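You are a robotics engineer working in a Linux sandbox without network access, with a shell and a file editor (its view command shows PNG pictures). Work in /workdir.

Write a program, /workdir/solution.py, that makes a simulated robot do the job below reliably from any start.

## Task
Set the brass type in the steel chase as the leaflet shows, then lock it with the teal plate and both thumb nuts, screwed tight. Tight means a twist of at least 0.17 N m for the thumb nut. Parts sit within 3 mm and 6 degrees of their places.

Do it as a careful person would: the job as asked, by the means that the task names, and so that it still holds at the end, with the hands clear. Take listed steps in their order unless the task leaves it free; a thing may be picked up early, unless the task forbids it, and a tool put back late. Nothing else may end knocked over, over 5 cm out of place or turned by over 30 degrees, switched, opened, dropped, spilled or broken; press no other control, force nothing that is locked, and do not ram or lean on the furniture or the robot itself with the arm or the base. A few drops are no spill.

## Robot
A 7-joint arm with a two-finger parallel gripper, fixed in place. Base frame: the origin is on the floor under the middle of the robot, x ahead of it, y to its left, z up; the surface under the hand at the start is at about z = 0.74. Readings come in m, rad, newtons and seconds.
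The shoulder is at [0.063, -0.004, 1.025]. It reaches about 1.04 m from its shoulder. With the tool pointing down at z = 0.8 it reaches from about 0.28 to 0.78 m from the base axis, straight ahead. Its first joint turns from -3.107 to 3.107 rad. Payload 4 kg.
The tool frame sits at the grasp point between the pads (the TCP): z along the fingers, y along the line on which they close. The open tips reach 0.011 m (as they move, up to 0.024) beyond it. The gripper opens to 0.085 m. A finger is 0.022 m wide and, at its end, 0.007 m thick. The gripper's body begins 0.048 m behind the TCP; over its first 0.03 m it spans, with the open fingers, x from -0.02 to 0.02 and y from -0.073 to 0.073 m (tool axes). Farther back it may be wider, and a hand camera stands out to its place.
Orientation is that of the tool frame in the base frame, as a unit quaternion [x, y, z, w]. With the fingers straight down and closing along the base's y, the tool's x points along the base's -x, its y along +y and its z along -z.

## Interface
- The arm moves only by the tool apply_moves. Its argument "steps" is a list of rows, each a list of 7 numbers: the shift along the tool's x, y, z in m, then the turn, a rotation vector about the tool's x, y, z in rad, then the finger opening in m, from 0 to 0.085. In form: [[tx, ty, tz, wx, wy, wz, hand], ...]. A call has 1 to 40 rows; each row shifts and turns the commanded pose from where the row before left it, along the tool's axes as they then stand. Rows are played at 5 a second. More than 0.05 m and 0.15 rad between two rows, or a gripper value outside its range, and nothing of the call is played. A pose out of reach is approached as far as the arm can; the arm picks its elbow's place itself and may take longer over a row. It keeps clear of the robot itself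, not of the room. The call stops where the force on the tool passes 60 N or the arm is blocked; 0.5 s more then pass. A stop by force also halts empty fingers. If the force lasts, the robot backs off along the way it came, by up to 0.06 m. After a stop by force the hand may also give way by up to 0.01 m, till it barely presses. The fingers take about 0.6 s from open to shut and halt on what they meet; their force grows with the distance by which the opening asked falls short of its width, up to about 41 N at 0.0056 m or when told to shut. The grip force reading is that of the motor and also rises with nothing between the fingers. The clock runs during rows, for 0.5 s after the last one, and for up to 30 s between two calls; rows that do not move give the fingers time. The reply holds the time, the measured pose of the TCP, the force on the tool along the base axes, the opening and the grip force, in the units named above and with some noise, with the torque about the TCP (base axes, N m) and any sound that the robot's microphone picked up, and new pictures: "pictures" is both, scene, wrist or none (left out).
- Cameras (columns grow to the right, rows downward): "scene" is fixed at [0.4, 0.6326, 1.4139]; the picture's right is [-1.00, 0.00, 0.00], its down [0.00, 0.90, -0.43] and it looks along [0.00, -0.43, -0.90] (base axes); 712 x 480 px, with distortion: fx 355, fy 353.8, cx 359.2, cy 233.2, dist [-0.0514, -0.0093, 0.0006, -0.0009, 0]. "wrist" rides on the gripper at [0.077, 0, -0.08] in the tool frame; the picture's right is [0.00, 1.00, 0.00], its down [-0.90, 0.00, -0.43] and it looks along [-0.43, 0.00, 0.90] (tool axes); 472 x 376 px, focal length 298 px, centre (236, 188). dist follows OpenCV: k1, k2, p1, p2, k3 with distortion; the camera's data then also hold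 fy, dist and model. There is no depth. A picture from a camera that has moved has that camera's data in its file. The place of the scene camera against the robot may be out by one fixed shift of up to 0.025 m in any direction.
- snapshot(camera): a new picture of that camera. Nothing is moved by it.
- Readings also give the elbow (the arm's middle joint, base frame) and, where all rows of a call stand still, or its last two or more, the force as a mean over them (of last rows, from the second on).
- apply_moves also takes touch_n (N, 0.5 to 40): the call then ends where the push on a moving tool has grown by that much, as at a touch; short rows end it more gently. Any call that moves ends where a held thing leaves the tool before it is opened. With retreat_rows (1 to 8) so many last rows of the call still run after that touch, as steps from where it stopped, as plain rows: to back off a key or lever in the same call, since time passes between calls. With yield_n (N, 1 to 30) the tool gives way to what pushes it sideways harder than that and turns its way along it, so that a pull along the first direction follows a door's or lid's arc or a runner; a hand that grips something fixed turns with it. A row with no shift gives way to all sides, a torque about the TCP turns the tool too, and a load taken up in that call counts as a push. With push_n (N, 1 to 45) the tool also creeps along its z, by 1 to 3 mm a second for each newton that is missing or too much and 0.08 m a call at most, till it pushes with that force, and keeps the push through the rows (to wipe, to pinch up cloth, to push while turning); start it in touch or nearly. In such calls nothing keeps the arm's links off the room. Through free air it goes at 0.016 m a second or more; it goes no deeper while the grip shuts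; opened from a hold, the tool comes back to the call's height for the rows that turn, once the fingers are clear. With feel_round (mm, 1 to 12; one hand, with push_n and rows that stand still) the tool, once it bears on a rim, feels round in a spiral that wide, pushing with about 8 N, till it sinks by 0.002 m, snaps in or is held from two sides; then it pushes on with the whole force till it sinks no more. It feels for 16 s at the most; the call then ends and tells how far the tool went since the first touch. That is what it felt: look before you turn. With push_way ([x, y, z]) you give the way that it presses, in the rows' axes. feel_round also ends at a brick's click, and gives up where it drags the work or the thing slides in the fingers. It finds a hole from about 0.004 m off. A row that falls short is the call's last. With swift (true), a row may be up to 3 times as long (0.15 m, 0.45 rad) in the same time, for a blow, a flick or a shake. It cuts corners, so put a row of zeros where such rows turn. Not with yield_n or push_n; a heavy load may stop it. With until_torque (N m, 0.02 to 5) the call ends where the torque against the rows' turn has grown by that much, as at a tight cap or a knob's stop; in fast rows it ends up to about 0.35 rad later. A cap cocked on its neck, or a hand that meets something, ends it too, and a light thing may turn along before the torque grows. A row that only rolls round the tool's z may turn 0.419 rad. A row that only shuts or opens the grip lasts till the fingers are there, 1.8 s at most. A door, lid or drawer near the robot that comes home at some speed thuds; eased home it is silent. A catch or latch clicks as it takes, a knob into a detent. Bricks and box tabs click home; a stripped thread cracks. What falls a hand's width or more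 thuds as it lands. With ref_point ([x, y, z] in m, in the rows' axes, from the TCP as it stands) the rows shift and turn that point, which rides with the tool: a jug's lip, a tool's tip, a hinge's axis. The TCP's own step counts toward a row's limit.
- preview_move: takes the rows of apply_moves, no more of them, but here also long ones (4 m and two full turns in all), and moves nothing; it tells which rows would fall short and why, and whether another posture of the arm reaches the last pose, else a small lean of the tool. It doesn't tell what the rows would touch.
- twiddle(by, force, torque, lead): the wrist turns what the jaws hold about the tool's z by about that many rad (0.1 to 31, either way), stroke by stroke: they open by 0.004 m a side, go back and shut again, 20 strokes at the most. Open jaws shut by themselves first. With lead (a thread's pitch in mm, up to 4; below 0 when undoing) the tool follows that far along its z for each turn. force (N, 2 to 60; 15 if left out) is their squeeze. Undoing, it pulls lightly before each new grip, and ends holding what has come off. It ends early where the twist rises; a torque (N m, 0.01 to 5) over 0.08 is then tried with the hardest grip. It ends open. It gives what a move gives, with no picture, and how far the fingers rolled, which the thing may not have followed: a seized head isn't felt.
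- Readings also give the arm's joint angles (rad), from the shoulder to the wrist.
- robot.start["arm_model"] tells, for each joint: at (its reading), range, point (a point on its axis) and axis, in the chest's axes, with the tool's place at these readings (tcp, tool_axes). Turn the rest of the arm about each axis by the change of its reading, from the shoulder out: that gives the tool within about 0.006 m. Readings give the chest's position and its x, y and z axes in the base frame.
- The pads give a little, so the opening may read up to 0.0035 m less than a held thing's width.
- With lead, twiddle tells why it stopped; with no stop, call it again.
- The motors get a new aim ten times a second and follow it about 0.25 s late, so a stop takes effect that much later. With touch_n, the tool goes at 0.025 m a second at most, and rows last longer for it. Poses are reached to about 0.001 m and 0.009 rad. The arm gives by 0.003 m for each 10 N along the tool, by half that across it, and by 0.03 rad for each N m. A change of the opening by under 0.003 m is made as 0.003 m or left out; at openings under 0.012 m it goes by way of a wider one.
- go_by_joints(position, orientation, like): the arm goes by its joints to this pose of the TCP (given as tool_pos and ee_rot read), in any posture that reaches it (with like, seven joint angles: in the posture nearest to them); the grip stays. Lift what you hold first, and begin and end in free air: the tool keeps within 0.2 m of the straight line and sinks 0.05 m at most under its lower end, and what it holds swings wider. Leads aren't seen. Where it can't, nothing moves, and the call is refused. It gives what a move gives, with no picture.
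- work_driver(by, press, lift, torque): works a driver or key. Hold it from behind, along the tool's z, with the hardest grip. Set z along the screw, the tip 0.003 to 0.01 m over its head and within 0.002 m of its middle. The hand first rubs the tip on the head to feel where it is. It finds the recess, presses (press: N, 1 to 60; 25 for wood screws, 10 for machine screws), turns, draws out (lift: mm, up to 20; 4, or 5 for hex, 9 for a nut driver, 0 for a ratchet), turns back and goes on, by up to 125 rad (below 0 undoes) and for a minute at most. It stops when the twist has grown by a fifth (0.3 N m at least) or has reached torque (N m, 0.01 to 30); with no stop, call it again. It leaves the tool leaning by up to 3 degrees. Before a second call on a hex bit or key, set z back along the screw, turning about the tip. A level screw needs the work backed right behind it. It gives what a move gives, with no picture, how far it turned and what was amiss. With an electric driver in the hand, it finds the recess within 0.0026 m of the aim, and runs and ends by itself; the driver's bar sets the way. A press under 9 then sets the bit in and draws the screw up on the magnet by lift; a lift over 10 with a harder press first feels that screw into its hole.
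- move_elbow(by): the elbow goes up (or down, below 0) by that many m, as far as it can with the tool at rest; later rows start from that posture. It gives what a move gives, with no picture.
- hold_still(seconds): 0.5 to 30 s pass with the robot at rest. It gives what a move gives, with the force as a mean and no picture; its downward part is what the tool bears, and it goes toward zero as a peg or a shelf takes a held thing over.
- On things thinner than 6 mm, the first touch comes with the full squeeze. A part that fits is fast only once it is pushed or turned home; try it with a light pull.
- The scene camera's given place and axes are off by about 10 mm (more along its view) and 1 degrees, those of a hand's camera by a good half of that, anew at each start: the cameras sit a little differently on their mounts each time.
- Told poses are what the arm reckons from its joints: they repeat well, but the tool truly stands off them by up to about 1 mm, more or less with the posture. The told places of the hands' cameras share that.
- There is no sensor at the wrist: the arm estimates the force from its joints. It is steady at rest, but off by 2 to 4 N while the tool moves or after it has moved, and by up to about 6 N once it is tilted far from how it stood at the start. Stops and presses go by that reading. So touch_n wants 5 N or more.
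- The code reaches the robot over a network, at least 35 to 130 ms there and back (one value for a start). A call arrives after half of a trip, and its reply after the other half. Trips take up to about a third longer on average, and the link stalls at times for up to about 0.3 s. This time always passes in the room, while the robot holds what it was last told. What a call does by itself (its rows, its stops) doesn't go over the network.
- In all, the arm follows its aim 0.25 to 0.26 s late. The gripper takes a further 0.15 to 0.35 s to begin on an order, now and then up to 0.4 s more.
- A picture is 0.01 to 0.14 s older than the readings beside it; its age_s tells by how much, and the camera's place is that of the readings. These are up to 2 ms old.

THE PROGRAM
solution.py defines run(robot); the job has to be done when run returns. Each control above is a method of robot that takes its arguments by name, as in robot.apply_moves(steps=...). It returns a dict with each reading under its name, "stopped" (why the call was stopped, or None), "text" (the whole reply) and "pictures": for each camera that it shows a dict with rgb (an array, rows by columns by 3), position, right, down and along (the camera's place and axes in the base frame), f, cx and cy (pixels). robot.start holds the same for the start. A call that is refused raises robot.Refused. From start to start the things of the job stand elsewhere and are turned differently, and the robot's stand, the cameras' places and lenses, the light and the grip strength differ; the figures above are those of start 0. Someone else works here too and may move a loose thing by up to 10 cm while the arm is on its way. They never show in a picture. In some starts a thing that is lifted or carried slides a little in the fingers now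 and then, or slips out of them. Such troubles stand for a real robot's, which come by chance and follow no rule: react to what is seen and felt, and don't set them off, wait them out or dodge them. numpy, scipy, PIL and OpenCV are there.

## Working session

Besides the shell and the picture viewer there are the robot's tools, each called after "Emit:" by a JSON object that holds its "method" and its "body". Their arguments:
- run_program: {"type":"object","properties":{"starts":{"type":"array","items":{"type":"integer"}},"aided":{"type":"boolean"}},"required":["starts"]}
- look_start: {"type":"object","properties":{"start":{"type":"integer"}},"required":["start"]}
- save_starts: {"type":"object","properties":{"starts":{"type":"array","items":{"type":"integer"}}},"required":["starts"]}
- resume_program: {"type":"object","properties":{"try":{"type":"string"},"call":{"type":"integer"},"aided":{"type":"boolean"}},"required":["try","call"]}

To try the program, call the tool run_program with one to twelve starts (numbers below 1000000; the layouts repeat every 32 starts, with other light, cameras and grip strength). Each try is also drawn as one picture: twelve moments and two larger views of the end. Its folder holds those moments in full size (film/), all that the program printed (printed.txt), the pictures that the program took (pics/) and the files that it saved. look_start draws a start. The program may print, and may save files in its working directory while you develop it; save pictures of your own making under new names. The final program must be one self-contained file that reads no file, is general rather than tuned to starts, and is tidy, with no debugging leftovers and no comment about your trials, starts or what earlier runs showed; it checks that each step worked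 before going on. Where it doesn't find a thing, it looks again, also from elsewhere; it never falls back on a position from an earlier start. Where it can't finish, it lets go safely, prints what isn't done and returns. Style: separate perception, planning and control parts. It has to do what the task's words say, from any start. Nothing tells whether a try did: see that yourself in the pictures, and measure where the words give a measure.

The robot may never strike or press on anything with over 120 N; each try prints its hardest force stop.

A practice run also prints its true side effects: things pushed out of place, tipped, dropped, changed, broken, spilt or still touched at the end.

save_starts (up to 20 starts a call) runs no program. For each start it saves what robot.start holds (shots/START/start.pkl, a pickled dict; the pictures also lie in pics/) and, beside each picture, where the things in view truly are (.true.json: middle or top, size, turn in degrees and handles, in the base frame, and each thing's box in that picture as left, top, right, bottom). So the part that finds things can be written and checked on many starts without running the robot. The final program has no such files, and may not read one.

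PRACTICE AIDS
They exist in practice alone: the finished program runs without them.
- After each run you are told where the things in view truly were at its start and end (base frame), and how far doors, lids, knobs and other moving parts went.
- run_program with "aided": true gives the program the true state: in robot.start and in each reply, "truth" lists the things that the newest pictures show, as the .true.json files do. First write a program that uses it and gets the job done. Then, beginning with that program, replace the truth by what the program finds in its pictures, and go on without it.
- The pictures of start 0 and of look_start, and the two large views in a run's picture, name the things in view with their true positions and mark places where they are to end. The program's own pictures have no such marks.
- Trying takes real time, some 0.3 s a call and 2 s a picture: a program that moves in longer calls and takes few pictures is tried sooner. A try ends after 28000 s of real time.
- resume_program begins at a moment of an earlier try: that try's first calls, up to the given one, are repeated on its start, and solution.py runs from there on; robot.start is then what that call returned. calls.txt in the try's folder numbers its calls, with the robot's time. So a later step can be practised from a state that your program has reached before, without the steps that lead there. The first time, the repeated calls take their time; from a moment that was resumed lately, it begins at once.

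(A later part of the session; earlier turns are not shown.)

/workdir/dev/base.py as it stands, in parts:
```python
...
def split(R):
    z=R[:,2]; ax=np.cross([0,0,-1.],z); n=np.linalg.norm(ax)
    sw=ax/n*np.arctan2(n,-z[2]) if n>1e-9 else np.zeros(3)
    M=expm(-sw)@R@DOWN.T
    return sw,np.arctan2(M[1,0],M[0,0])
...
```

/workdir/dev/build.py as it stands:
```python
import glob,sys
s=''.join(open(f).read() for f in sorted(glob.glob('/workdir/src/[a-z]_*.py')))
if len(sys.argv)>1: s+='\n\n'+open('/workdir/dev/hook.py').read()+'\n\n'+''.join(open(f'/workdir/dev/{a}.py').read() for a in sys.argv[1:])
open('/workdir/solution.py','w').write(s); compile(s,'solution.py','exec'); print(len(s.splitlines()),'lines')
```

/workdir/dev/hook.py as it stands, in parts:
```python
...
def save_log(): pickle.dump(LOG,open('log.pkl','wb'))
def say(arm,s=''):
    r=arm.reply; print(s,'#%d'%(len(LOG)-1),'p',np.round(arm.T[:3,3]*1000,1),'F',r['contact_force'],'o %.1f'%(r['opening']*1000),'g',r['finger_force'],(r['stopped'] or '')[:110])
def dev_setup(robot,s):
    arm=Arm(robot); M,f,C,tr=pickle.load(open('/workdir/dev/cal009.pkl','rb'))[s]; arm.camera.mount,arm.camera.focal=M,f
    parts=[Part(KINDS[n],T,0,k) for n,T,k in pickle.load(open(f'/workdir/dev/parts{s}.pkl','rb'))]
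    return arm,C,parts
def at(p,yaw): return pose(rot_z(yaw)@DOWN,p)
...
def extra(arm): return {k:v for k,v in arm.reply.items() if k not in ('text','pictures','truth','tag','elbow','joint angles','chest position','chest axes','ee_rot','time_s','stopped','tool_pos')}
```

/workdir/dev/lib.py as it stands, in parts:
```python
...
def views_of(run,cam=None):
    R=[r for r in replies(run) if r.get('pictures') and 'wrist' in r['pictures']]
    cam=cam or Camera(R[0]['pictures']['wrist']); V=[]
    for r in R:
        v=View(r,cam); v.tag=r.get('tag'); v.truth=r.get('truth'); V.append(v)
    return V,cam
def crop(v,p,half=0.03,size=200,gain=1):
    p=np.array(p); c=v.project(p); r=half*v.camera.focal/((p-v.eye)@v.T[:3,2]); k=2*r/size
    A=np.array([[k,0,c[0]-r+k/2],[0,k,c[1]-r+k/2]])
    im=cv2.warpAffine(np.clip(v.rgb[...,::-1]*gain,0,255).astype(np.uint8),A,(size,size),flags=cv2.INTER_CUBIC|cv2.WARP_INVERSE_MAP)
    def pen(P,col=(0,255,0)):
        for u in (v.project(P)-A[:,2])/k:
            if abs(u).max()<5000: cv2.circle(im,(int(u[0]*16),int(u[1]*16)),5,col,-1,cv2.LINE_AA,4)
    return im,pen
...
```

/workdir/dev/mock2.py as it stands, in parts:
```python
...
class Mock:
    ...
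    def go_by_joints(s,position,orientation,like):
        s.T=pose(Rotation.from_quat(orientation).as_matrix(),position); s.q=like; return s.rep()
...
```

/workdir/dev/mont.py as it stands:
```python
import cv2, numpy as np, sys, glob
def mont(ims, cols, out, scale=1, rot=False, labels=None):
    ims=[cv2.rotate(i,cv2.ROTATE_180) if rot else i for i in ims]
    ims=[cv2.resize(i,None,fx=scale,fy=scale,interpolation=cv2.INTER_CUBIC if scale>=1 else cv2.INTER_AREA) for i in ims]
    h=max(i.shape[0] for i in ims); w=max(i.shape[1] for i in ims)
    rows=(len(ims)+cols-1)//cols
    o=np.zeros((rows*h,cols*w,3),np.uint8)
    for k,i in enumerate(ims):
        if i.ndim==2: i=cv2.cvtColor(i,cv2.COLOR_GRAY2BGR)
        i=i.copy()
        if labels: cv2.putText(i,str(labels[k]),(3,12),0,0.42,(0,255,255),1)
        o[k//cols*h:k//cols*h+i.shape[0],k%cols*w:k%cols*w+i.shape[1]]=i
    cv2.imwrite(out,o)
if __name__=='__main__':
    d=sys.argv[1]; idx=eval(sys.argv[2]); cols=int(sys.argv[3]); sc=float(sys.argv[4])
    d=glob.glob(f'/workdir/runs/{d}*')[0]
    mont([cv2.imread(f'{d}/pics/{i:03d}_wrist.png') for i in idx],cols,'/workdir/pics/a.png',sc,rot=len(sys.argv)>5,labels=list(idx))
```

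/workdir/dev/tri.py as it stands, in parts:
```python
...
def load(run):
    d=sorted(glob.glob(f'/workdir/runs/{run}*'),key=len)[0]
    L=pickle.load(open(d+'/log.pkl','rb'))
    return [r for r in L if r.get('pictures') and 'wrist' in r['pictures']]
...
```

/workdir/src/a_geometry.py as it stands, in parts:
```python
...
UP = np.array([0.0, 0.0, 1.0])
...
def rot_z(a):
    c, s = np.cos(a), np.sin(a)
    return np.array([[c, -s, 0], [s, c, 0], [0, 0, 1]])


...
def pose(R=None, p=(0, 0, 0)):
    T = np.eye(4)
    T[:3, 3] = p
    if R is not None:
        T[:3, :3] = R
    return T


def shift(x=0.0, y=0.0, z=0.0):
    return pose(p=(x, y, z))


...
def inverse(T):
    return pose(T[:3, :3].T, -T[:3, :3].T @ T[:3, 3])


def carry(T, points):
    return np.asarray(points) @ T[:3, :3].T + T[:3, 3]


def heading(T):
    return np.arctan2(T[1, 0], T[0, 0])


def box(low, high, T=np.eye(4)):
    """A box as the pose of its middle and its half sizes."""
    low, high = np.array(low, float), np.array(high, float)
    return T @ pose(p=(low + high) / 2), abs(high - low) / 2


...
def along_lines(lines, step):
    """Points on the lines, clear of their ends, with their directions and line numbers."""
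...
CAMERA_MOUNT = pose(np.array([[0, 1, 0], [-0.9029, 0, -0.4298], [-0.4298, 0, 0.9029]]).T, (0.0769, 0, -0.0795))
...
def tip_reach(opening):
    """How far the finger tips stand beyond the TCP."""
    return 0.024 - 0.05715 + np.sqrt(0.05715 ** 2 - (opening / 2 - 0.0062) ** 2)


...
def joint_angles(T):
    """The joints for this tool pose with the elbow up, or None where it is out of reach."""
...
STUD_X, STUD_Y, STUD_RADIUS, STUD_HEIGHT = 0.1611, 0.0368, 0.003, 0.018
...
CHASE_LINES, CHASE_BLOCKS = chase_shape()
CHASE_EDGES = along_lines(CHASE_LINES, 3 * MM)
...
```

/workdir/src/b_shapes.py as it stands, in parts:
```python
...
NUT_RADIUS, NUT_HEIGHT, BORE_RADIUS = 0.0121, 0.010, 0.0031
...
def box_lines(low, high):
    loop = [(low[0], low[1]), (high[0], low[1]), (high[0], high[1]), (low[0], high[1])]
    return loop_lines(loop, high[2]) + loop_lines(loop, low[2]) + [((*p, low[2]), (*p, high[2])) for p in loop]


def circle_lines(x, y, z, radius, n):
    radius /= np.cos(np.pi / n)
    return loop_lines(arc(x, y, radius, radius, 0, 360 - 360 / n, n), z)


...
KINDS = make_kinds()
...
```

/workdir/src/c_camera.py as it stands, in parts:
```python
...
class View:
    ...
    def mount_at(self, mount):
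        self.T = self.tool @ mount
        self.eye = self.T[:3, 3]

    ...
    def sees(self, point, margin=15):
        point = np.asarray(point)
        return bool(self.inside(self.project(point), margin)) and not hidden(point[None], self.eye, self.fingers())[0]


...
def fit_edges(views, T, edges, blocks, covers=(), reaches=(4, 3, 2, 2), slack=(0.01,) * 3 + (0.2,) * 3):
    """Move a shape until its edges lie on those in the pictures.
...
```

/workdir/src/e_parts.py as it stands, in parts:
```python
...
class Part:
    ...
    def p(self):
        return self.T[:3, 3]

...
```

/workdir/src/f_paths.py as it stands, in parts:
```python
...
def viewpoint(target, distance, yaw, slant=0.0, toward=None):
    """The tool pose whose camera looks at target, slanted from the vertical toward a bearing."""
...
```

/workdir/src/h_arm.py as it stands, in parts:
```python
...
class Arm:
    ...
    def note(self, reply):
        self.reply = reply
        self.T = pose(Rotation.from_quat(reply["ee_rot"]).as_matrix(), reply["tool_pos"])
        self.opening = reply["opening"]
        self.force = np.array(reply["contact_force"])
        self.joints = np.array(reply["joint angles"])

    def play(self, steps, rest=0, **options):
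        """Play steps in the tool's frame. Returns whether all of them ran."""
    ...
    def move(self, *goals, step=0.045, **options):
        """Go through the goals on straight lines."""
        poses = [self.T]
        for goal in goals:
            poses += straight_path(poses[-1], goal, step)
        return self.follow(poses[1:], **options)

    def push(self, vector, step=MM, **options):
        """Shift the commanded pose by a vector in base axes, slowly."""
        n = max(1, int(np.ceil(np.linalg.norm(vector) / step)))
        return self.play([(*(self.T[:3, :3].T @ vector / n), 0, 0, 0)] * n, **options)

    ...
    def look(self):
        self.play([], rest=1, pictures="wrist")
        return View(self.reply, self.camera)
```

View /workdir/runs/012_start0/film.png

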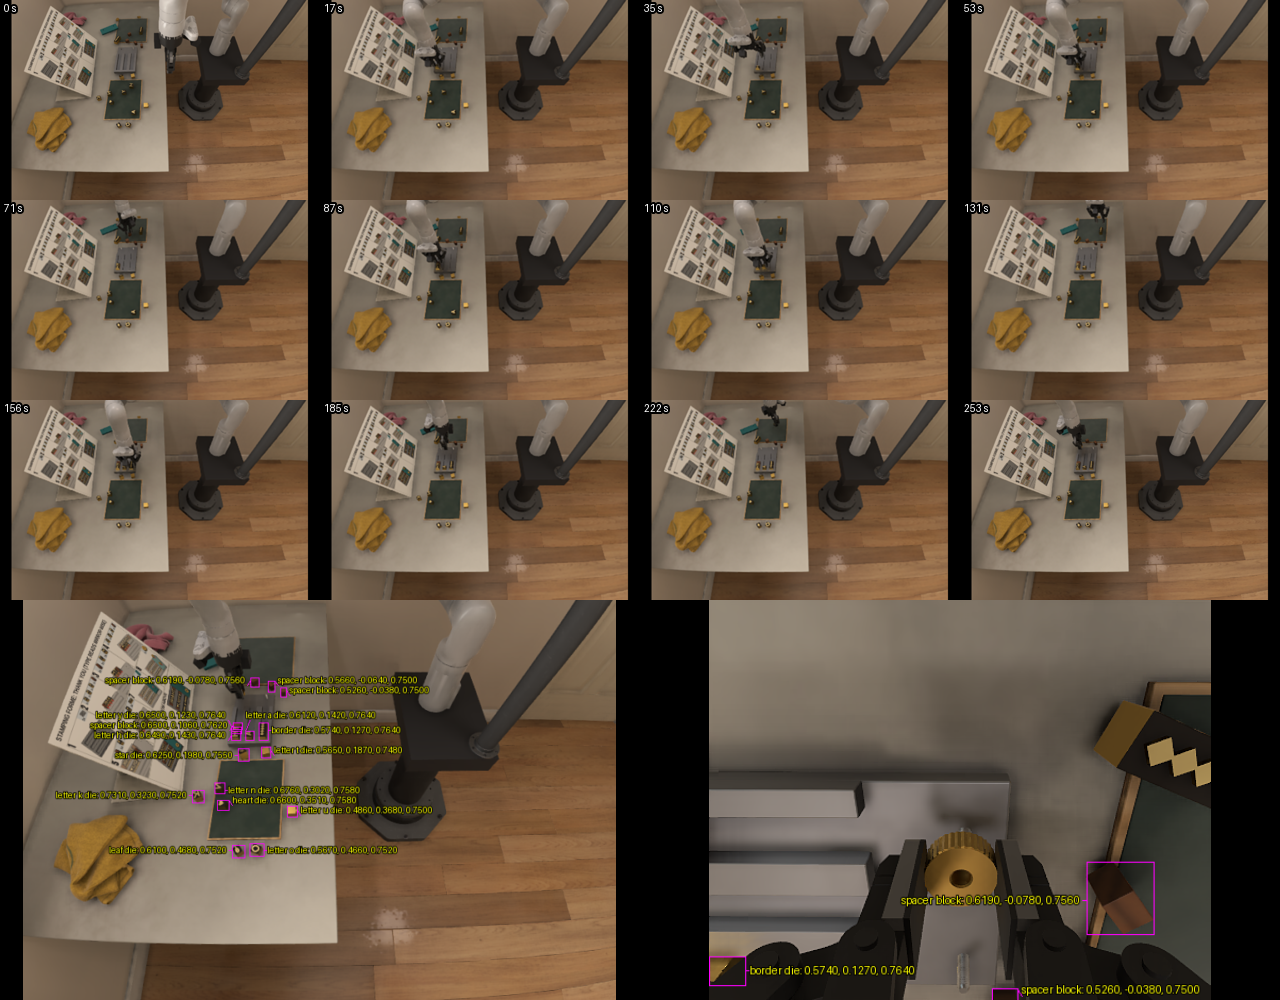

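```bash
cd /workdir/dev; ls ../shots | head -40 | tr '\n' ' '; python3 - <<'E'
from lib import *
import glob
ims=[]
for s in sorted(os.listdir('/workdir/shots'),key=int)[:40]:
    d=pickle.load(open(f'/workdir/shots/{s}/start.pkl','rb')); p=d['pictures']['scene']
    T=pose(Rotation.from_quat(d['ee_rot']).as_matrix(),d['tool_pos'])
    R=np.array([p['right'],p['down'],p['along']]).T
    def pr(P):
        c=(P-np.array(p['position']))@R; return c[...,:2]/c[...,2:]*p['f']+(p['cx'],p['cy'])
    u=pr(carry(T,[0,0,-.08])); k=4; r=55
    A=np.array([[1/k,0,u[0]-r],[0,1/k,u[1]-r]])
    im=cv2.warpAffine(np.clip((p['rgb'][...,::-1]/255.)**.6*255,0,255).astype(np.uint8),A,(2*r*k,2*r*k),flags=cv2.INTER_CUBIC|cv2.WARP_INVERSE_MAP)
    for (Tb,h) in [box((-.021,-.021,-.025),(.021,.021,0),T@CAMERA_MOUNT)]:
        for a,b in box_lines(-h,h):
            q=(pr(carry(Tb,[a,b]))-A[:,2])*k; cv2.line(im,tuple(q[0].astype(int)),tuple(q[1].astype(int)),(0,255,0),1)
    ims.append(im)
mont(ims[:6],3,'/workdir/pics/a.png')
fs=sorted(glob.glob('/workdir/runs/012_start0/film/*'))
mont([cv2.resize(((cv2.imread(fs[i])[0:200,150:400]/255.)**.6*255).astype(np.uint8),None,fx=2.5,fy=2.5,interpolation=cv2.INTER_CUBIC) for i in (1,2,4,9,10,11)],3,'/workdir/pics/b.png')
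E
```

```text
0 1 10 11 12 13 14 15 16 17 18 19 2 20 21 22 23 24 25 26 27 28 29 3 30 31 4 5 6 7 8 9 
```

View /workdir/pics/a.png

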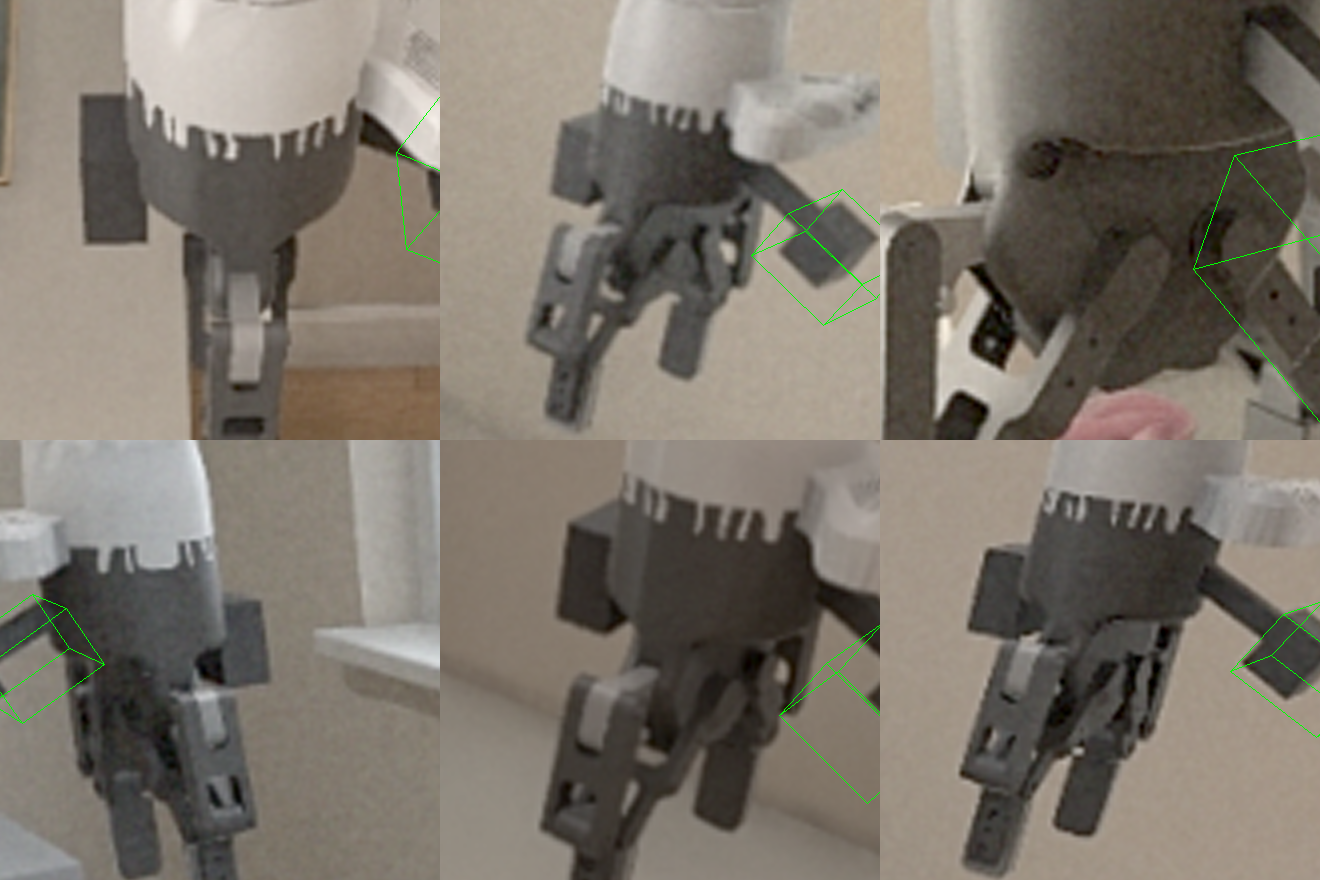

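View /workdir/pics/b.png

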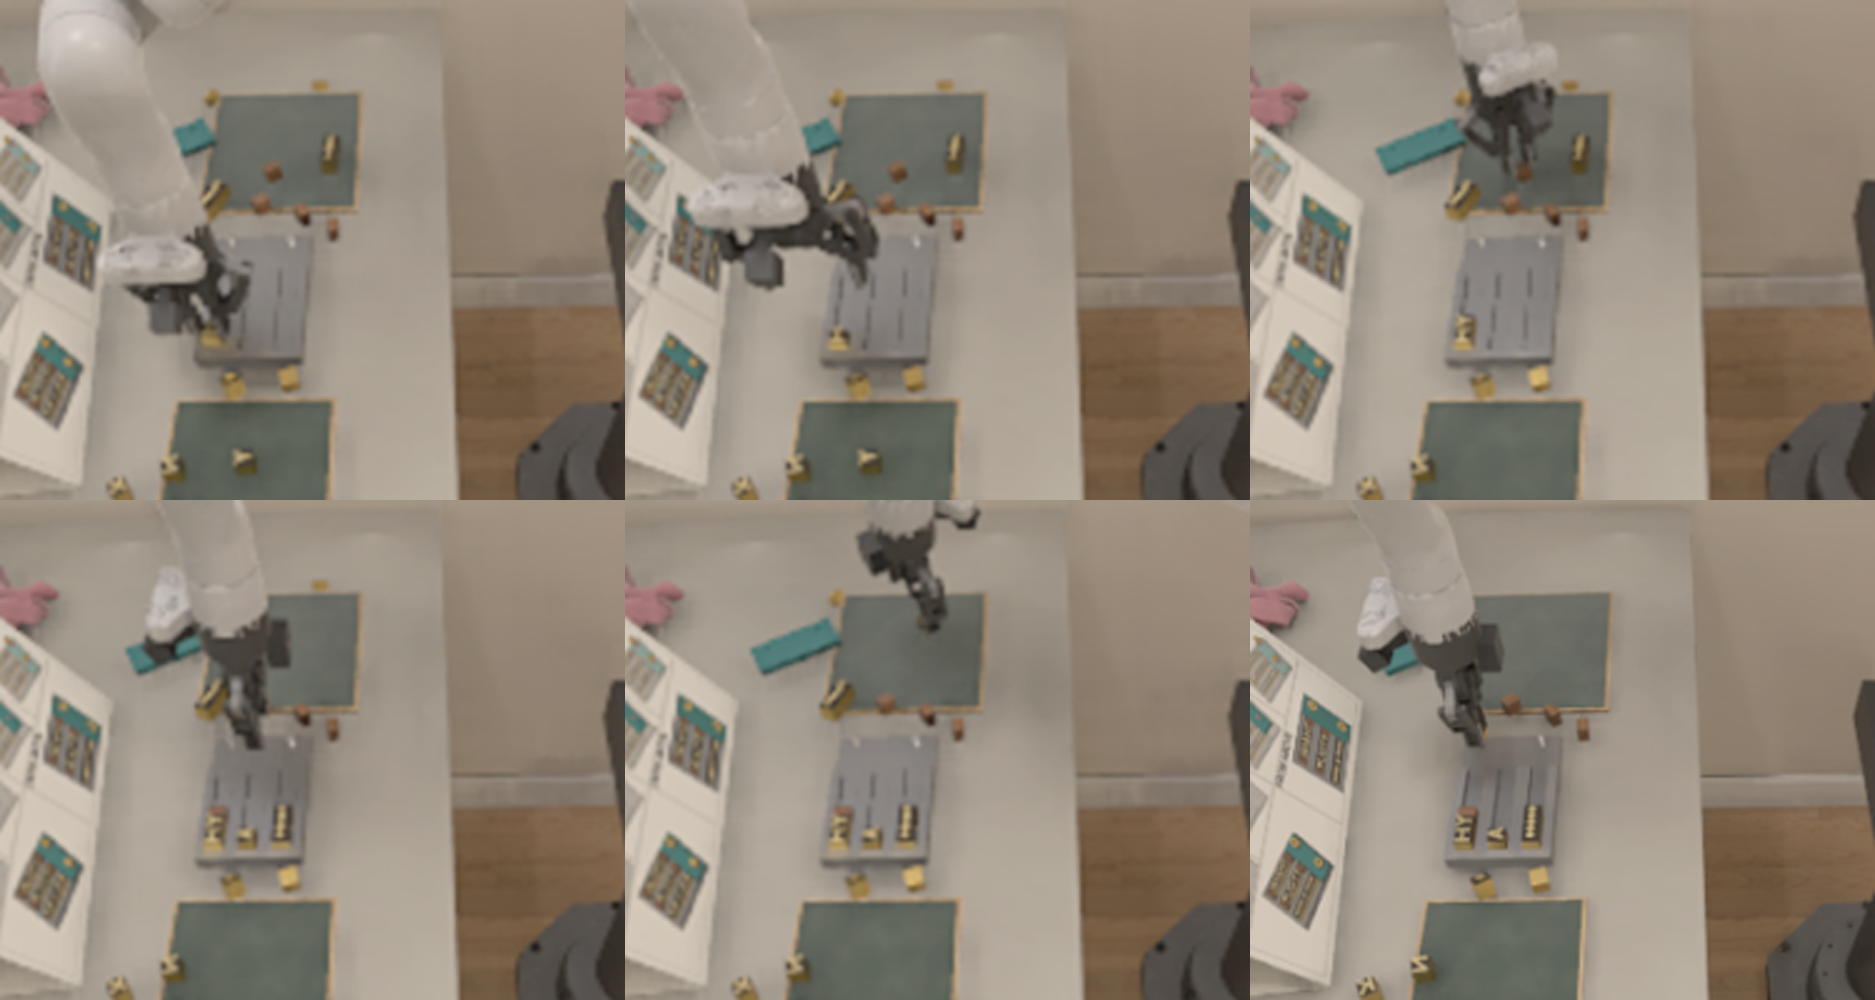

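```bash
cd /workdir/dev; cat > x_tw.py <<'E'
def run(robot):
    arm,C,parts=dev_setup(robot,0); C=pose(rot_z(heading(C)),C[:3,3]); arm.aim=.018
    S=carry(C,[STUD_X,STUD_Y,0])
    def h(): return (arm.T[:3,3]+arm.T[:3,2]*(tip_reach(.024)+.002)-S).round(4)*1000
    print(h(),arm.force)
    arm.push(UP*.003,rest=1); print(h(),arm.force)
    arm.play([],rest=10,push_n=6,feel_round=2); print(h(),arm.reply['text'][:600])
    for k in range(3):
        arm.note(robot.twiddle(by=6.28,lead=1.0,torque=.25)); print(h(),arm.reply['text'][:700] if k==0 else (arm.reply['stopped'],extra(arm)))
        arm.aim=.036; arm.look()
    save_log()
E
python3 build.py x_tw
```

```text
1212 lines
```

Emit:
{"method": "resume_program", "body": {"try": "012_start0", "call": 166, "aided": true}}

```text
start 0: the program ran to its end; ended at 361 s after 8 calls; force stops 0; side effects: none; picture: runs/013_start0/film.png
truly, at the start (base frame, m): spacer block middle [0.61, -0.138, 0.756], turned 127.0 degrees; letter k die middle [0.731, 0.323, 0.752], turned -156.0 degrees; letter n die middle [0.676, 0.302, 0.758], turned -81.0 degrees; letter a die middle [0.544, 0.407, 0.758], turned -93.0 degrees; letter h die middle [0.566, 0.257, 0.758], turned -95.0 degrees; letter t die middle [0.565, 0.187, 0.748], turned -78.0 degrees; spacer block middle [0.566, -0.064, 0.75], turned -147.0 degrees; spacer block middle [0.526, -0.038, 0.75], turned 3.0 degrees; heart die middle [0.66, 0.351, 0.758], turned -96.0 degrees; letter u die middle [0.486, 0.368, 0.75], turned 92.0 degrees; letter o die middle [0.567, 0.466, 0.752], turned -22.0 degrees; letter y die middle [0.602, 0.295, 0.758], turned -83.0 degrees; leaf die middle [0.61, 0.468, 0.752], turned 34.0 degrees; spacer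 block middle [0.619, -0.078, 0.756], turned -52.0 degrees; border die middle [0.535, -0.169, 0.758], turned -94.0 degrees; star die middle [0.626, 0.198, 0.755], turned -50.0 degrees
truly, at the end (base frame, m): spacer block middle [0.65, 0.106, 0.762], turned 90.0 degrees; letter k die middle [0.731, 0.323, 0.752], turned -156.0 degrees; letter n die middle [0.676, 0.302, 0.758], turned -81.0 degrees; letter a die middle [0.612, 0.142, 0.764], turned -90.0 degrees; letter h die middle [0.649, 0.143, 0.764], turned -90.0 degrees; letter t die middle [0.565, 0.187, 0.748], turned -78.0 degrees; spacer block middle [0.566, -0.064, 0.75], turned -147.0 degrees; spacer block middle [0.526, -0.038, 0.75], turned 3.0 degrees; heart die middle [0.66, 0.351, 0.758], turned -96.0 degrees; letter u die middle [0.486, 0.368, 0.75], turned 92.0 degrees; letter o die middle [0.567, 0.466, 0.752], turned -22.0 degrees; letter y die middle [0.65, 0.123, 0.764], turned -90.0 degrees; leaf die middle [0.61, 0.468, 0.752], turned 34.0 degrees; spacer block middle [0.619, -0.078, 0.756], turned -52.0 degrees; border die middle [0.574, 0.127, 0.764], turned -90.0 degrees; star die middle [0.625, 0.198, 0.755], turned -51.0 degrees
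[ 0.8 -0.3 18.2] [-0.9 -1.7  7.3]
[ 0.7 -0.2 18.2] [-1.8 -2.5  5.1]
[ 0.7 -1.2 16.2] time_s: 270.9
tool_pos: [0.6492, -0.0099, 0.794]
ee_rot: [1.0, -0.003, 0.007, -0.004]
contact_force: [0.0, 2.4, 6.1]
mean force: [-2.13, -0.88, 6.72]
wrist_torque: [-0.42, -0.13, -0.02]
opening: 0.0245
finger_force: 38.5
joint angles: [-0.017, 0.901, 0.012, 1.292, -0.023, 0.935, 0.033]
elbow: [0.39, -0.0111, 1.2861]
joints allow a turn about the tool's z of: [3.665, -3.665]
the tool went since the first touch: [-0.0002, -0.0013, -0.0024]
chest position: [-0.0001, -0.0001, 1.0248]
chest axes: [[1.0, 0.0, 0.0001], [0.0, 1.0, 0.0], [-0.0001, 0.0, 1.0]]
[ 0.8 -1.4 14.8] time_s: 293.8
tool_pos: [0.6494, -0.0099, 0.7926]
ee_rot: [-0.004, 1.0, 0.001, 0.005]
contact_force: [-4.1, 0.2, 1.6]
mean force: [-4.1, 0.21, 1.64]
wrist_torque: [-0.14, -0.59, -0.02]
opening: 0.0371
finger_force: 0.1
joint angles: [0.337, 0.993, 0.726, 1.309, -0.686, 1.08, -2.656]
elbow: [0.397, 0.1111, 1.2509]
chest position: [0.0, -0.0001, 1.0248]
chest axes: [[1.0, 0.0, 0.0], [0.0, 1.0, 0.0], [0.0, 0.0, 1.0]]
fingers rolled: 6.283
strokes: 3
[ 0.7 -1.4 13.8] (None, {'contact_force': [-1.7, -0.4, 1.2], 'mean force': [-1.76, -0.8, 1.25], 'wrist_torque': [0.04, -0.17, 0.08], 'opening': 0.0371, 'finger_force': 0.0, 'fingers rolled': 6.283, 'strokes': 3})
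[ 0.1 -1.4 13.4] (None, {'contact_force': [-0.6, -0.6, 0.2], 'mean force': [-0.6, -0.72, 0.19], 'wrist_torque': [0.06, -0.21, -0.07], 'opening': 0.0364, 'finger_force': 0.1, 'fingers rolled': 6.283, 'strokes': 3})
```

```bash
cd /workdir/dev; python3 - <<'E'
from lib import *
M,f,C,tr=pickle.load(open('cal009.pkl','rb'))[0]; C=pose(rot_z(heading(C)),C[:3,3])
V,cam=views_of('013_start0'); cam.mount,cam.focal=M,f
k=KINDS['nut']; ims=[]
S=C@shift(STUD_X,STUD_Y,.02)
for v in V:
    v.mount_at(M)
    T,sh=fit_edges([v],S,k.edges,[],reaches=(8,6,4,3,2),slack=(.003,.003,.003,.001,.001,.001))
    C2,s2=fit_edges([v],C,CHASE_EDGES,CHASE_BLOCKS,slack=(.003,.003,.0001,.0001,.0001,.01))
    print((inverse(C2)@T)[:3,3]*1000,sh,(inverse(C)@C2)[:3,3]*1000,s2)
    im,pen=crop(v,S[:3,3],.04,400,1.3); pen(carry(T,k.edges[0])); pen(carry(C2,CHASE_EDGES[0]),(0,0,255)); ims.append(im)
mont(ims,4,'/workdir/pics/a.png')
E
```

```text
[160.011  35.087  22.658] 0.6739130434782609 [ 1.137  0.167 -0.027] 0.8473282442748091
[161.225  36.204  22.48 ] 0.92 [ 0.898  0.682 -0.027] 0.7857142857142857
[161.959  35.859  21.357] 0.94 [ 0.408 -0.199 -0.033] 0.8375
[161.23   36.169  20.245] 0.88 [ 0.81  0.42 -0.03] 0.76875
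```

View /workdir/pics/a.png

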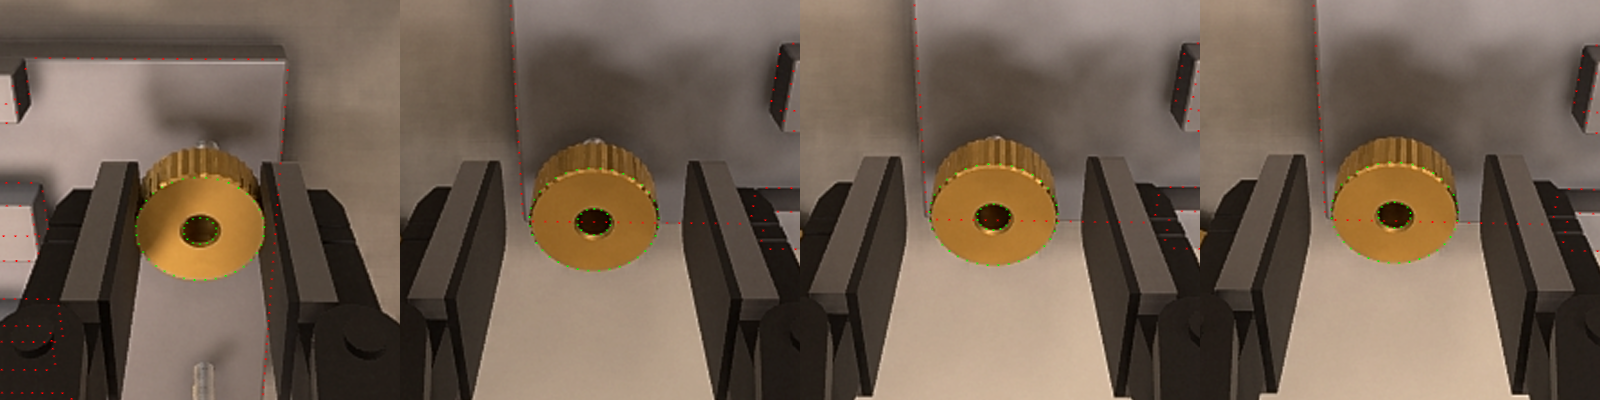

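```bash
cd /workdir/dev; python3 - <<'E'
from lib import *
M,f,C,tr=pickle.load(open('cal009.pkl','rb'))[0]
V,cam=views_of('012_start0'); cam.mount,cam.focal=M,f
for v in V: v.mount_at(M)
k=KINDS['nut']; F=shift(.5791,-.2405,.7527)
W=[v for v in V if v.sees(F[:3,3]) and v.opening>.08 and np.linalg.norm(v.eye-F[:3,3])<.17]
print(len(W))
F,sh=fit_edges(W,F,k.edges,[],slack=(.003,.003,.003,.001,.001,.001)); print(F[:3,3],sh)
ims=[]
for v in W:
    im,pen=crop(v,F[:3,3],.02,500,1.5); pen(carry(F,k.edges[0]))
    for H,col in ((.010,(0,0,255)),(.012,(255,255,0))):
        P=along_lines(circle_lines(0,0,.005-H,NUT_RADIUS,36),.0012)[0]; pen(carry(F,P),col)
    ims.append(im)
mont(ims,3,'/workdir/pics/a.png')
E
```

```text
3
[ 0.579 -0.241  0.753] 0.92
```

View /workdir/pics/a.png

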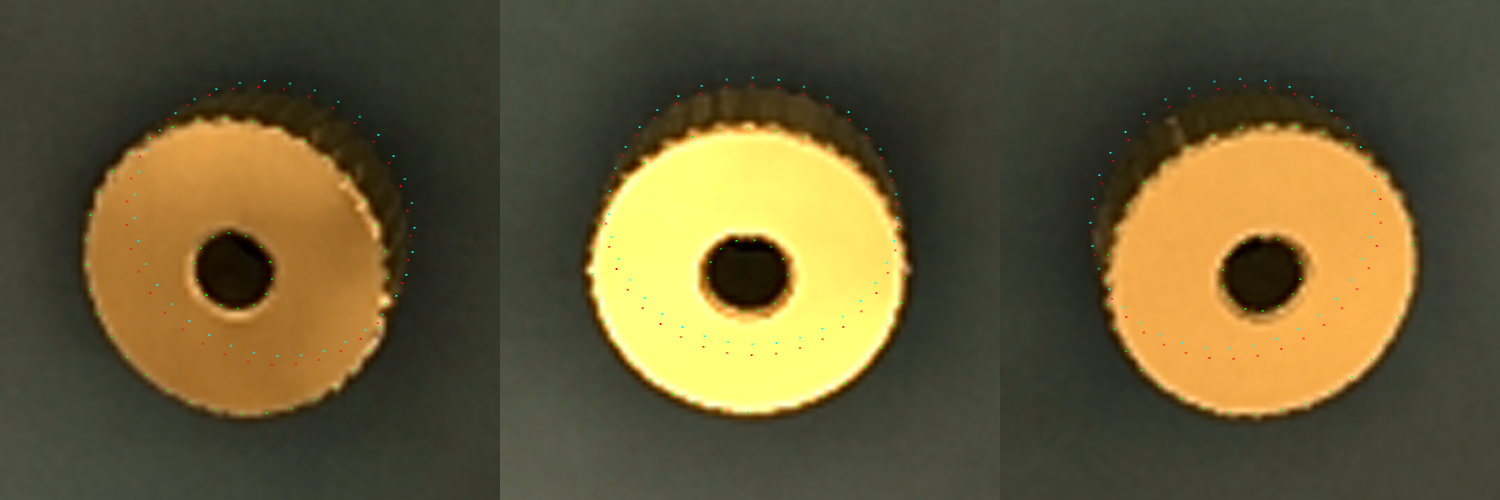

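```bash
cd /workdir; grep -l -i "nut" shots/*/pics/*.true.json | head; python3 - <<'E'
import json,glob,pickle
names={}
for f in glob.glob('/workdir/shots/*/pics/*.true.json'):
    d=json.load(open(f)); d=d if isinstance(d,list) else d.get('things',d)
    for t in d: names.setdefault(t['name'],[]).append((f.split('/')[3],t))
print({k:len(v) for k,v in names.items()})
for k in names:
    if 'nut' in k or 'plate' in k:
        for s,t in names[k][:14]: print(s,t)
for run in ('010_start0','012_start0','013_start0'):
    L=pickle.load(open(f'/workdir/runs/{run}/log.pkl','rb'))
    print(run,{t['name'] for r in L for t in (r.get('truth') or [])})
E
```

```text
{'spacer block': 256, 'letter k die': 64, 'letter n die': 64, 'letter a die': 64, 'letter h die': 64, 'letter t die': 64, 'heart die': 64, 'letter u die': 64, 'letter o die': 64, 'letter y die': 64, 'leaf die': 64, 'border die': 64, 'star die': 64}
010_start0 set()
012_start0 {'spacer block', 'letter h die', 'star die', 'letter t die', 'letter y die', 'border die', 'letter u die', 'letter o die', 'leaf die', 'letter k die', 'letter a die', 'letter n die', 'heart die'}
013_start0 {'spacer block', 'letter h die', 'star die', 'letter t die', 'letter y die', 'border die', 'letter u die', 'letter o die', 'leaf die', 'letter k die', 'letter a die', 'letter n die', 'heart die'}
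```

```bash
cd /workdir/dev; cat > x_tw.py <<'E'
def run(robot):
    arm,C,parts=dev_setup(robot,0); C=pose(rot_z(heading(C)),C[:3,3]); arm.aim=.036
    S=carry(C,[STUD_X,STUD_Y,.02])
    arm.push(UP*.1,.02); arm.aim=.085; arm.go_by_joints(at([.55,-.1,.9],np.pi))
    for sl,d in ((1.2,.15),(1.42,.15)):
        T=viewpoint(S,d,np.pi/2-.5,-0.0); T=viewpoint(S,d,-np.pi/2-.5,sl,np.pi/2-.5); print(T[:3,3],joint_angles(T))
        arm.move(shift(z=.05)@T,T); arm.look(); say(arm)
    save_log()
E
python3 build.py x_tw; python3 mock2.py 013_start0
```

```text
1209 lines
[ 0.623 -0.057  0.756] [-0.669  1.563  0.     1.23  -1.437  1.697  2.794]
 #4 p [622.6 -56.6 755.6] F [-0.9, -1.7, 7.3] o 24.8 g 39.6 
[ 0.625 -0.052  0.744] [-0.636  1.754  0.     1.024 -1.551  1.893  2.76 ]
 #6 p [624.9 -52.3 744. ] F [-0.9, -1.7, 7.3] o 24.8 g 39.6 
```

```bash
cd /workdir/dev; cat > x_tw.py <<'E'
def run(robot):
    arm,C,parts=dev_setup(robot,0); C=pose(rot_z(heading(C)),C[:3,3]); arm.aim=.036
    S=carry(C,[STUD_X,STUD_Y,.02])
    arm.push(UP*.1,.02); arm.aim=.085; arm.go_by_joints(at([.55,-.1,.9],np.pi/2))
    for sl,d in ((1.0,.17),(1.22,.19)):
        T=viewpoint(S,d,np.pi/2-.3,sl); print(T[:3,3],joint_angles(T),(T@CAMERA_MOUNT)[:3,3],T[:3,2])
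        arm.move(shift(z=.05)@T,T); arm.look(); say(arm)
    save_log()
E
python3 build.py x_tw; python3 mock2.py 013_start0
```

```text
1209 lines
[ 0.638 -0.043  0.837] [-0.359  0.868  0.     1.38  -0.658  1.038 -1.128] [ 0.607 -0.145  0.864] [ 0.156  0.504 -0.85 ]
 #4 p [638.3 -42.7 837. ] F [-0.9, -1.7, 7.3] o 24.8 g 39.6 
[ 0.629 -0.073  0.834] [-0.507  0.959  0.     1.348 -0.831  1.189 -0.897] [ 0.596 -0.179  0.837] [ 0.207  0.669 -0.714]
 #6 p [628.8 -73.3 834.5] F [-0.9, -1.7, 7.3] o 24.8 g 39.6 
```

Emit:
{"method": "resume_program", "body": {"try": "013_start0", "call": 174, "aided": true}}

```text
start 0: the program ran to its end; ended at 372 s after 6 calls; force stops 0; side effects: none; picture: runs/014_start0/film.png
truly, at the start (base frame, m): spacer block middle [0.61, -0.138, 0.756], turned 127.0 degrees; letter k die middle [0.731, 0.323, 0.752], turned -156.0 degrees; letter n die middle [0.676, 0.302, 0.758], turned -81.0 degrees; letter a die middle [0.544, 0.407, 0.758], turned -93.0 degrees; letter h die middle [0.566, 0.257, 0.758], turned -95.0 degrees; letter t die middle [0.565, 0.187, 0.748], turned -78.0 degrees; spacer block middle [0.566, -0.064, 0.75], turned -147.0 degrees; spacer block middle [0.526, -0.038, 0.75], turned 3.0 degrees; heart die middle [0.66, 0.351, 0.758], turned -96.0 degrees; letter u die middle [0.486, 0.368, 0.75], turned 92.0 degrees; letter o die middle [0.567, 0.466, 0.752], turned -22.0 degrees; letter y die middle [0.602, 0.295, 0.758], turned -83.0 degrees; leaf die middle [0.61, 0.468, 0.752], turned 34.0 degrees; spacer block middle [0.619, -0.078, 0.756], turned -52.0 degrees; border die middle [0.535, -0.169, 0.758], turned -94.0 degrees; star die middle [0.626, 0.198, 0.755], turned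 -50.0 degrees
truly, at the end (base frame, m): spacer block middle [0.65, 0.106, 0.762], turned 90.0 degrees; letter k die middle [0.731, 0.323, 0.752], turned -156.0 degrees; letter n die middle [0.676, 0.302, 0.758], turned -81.0 degrees; letter a die middle [0.612, 0.142, 0.764], turned -90.0 degrees; letter h die middle [0.649, 0.143, 0.764], turned -90.0 degrees; letter t die middle [0.565, 0.187, 0.748], turned -78.0 degrees; spacer block middle [0.566, -0.064, 0.75], turned -147.0 degrees; spacer block middle [0.526, -0.038, 0.75], turned 3.0 degrees; heart die middle [0.66, 0.351, 0.758], turned -96.0 degrees; letter u die middle [0.486, 0.368, 0.75], turned 92.0 degrees; letter o die middle [0.567, 0.466, 0.752], turned -22.0 degrees; letter y die middle [0.65, 0.123, 0.764], turned -90.0 degrees; leaf die middle [0.61, 0.468, 0.752], turned 34.0 degrees; spacer block middle [0.619, -0.078, 0.756], turned -52.0 degrees; border die middle [0.574, 0.127, 0.764], turned -90.0 degrees; star die middle [0.625, 0.198, 0.755], turned -51.0 degrees
[ 0.63828618 -0.04265443  0.83698264] [-0.35857183  0.86771017  0.          1.37987392 -0.65784782  1.03797047
 -1.12786494] [ 0.60658602 -0.14513244  0.86394962] [ 0.15590538  0.50399972 -0.84951621]
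 #4 p [638.2 -42.9 837.7] F [0.1, 1.2, 2.8] o 85.1 g 0.0 
[ 0.62880642 -0.07329993  0.8344834 ] [-0.50697907  0.95882127  0.          1.34789508 -0.83077616  1.18902518
 -0.89733642] [ 0.59613118 -0.17893011  0.83739113] [ 0.20693404  0.66896149 -0.71391094]
 #6 p [629.1 -73.2 834. ] F [1.0, -2.7, 1.3] o 85.1 g 0.1
```

```bash
cd /workdir/dev; python3 - <<'E'
from lib import *
M,f,C,tr=pickle.load(open('cal009.pkl','rb'))[0]; C=pose(rot_z(heading(C)),C[:3,3])
V,cam=views_of('014_start0'); cam.mount,cam.focal=M,f
k=KINDS['nut']; ims=[]
S=C@shift(STUD_X,STUD_Y,.02)
for v in V: v.mount_at(M)
C2,s2=fit_edges(V[1:],C,CHASE_EDGES,CHASE_BLOCKS,slack=(.003,.003,.0001,.0001,.0001,.01))
T,sh=fit_edges(V[1:],S,k.edges,[],reaches=(4,3,2),slack=(.001,.001,.003,.001,.001,.001)); print((inverse(C2)@T)[:3,3],sh,s2)
for v in V[1:]:
    im,pen=crop(v,S[:3,3]-(0,0,.005),.03,700,1.5); pen(carry(T,k.edges[0])); pen(carry(C2,CHASE_EDGES[0]),(0,0,255))
    pen(carry(T,along_lines(circle_lines(0,0,-.005,NUT_RADIUS,36),.0012)[0]),(255,255,0)); ims.append(im)
mont(ims,2,'/workdir/pics/a.png')
E
```

```text
[0.16  0.037 0.02 ] 0.71 0.7727272727272727
```

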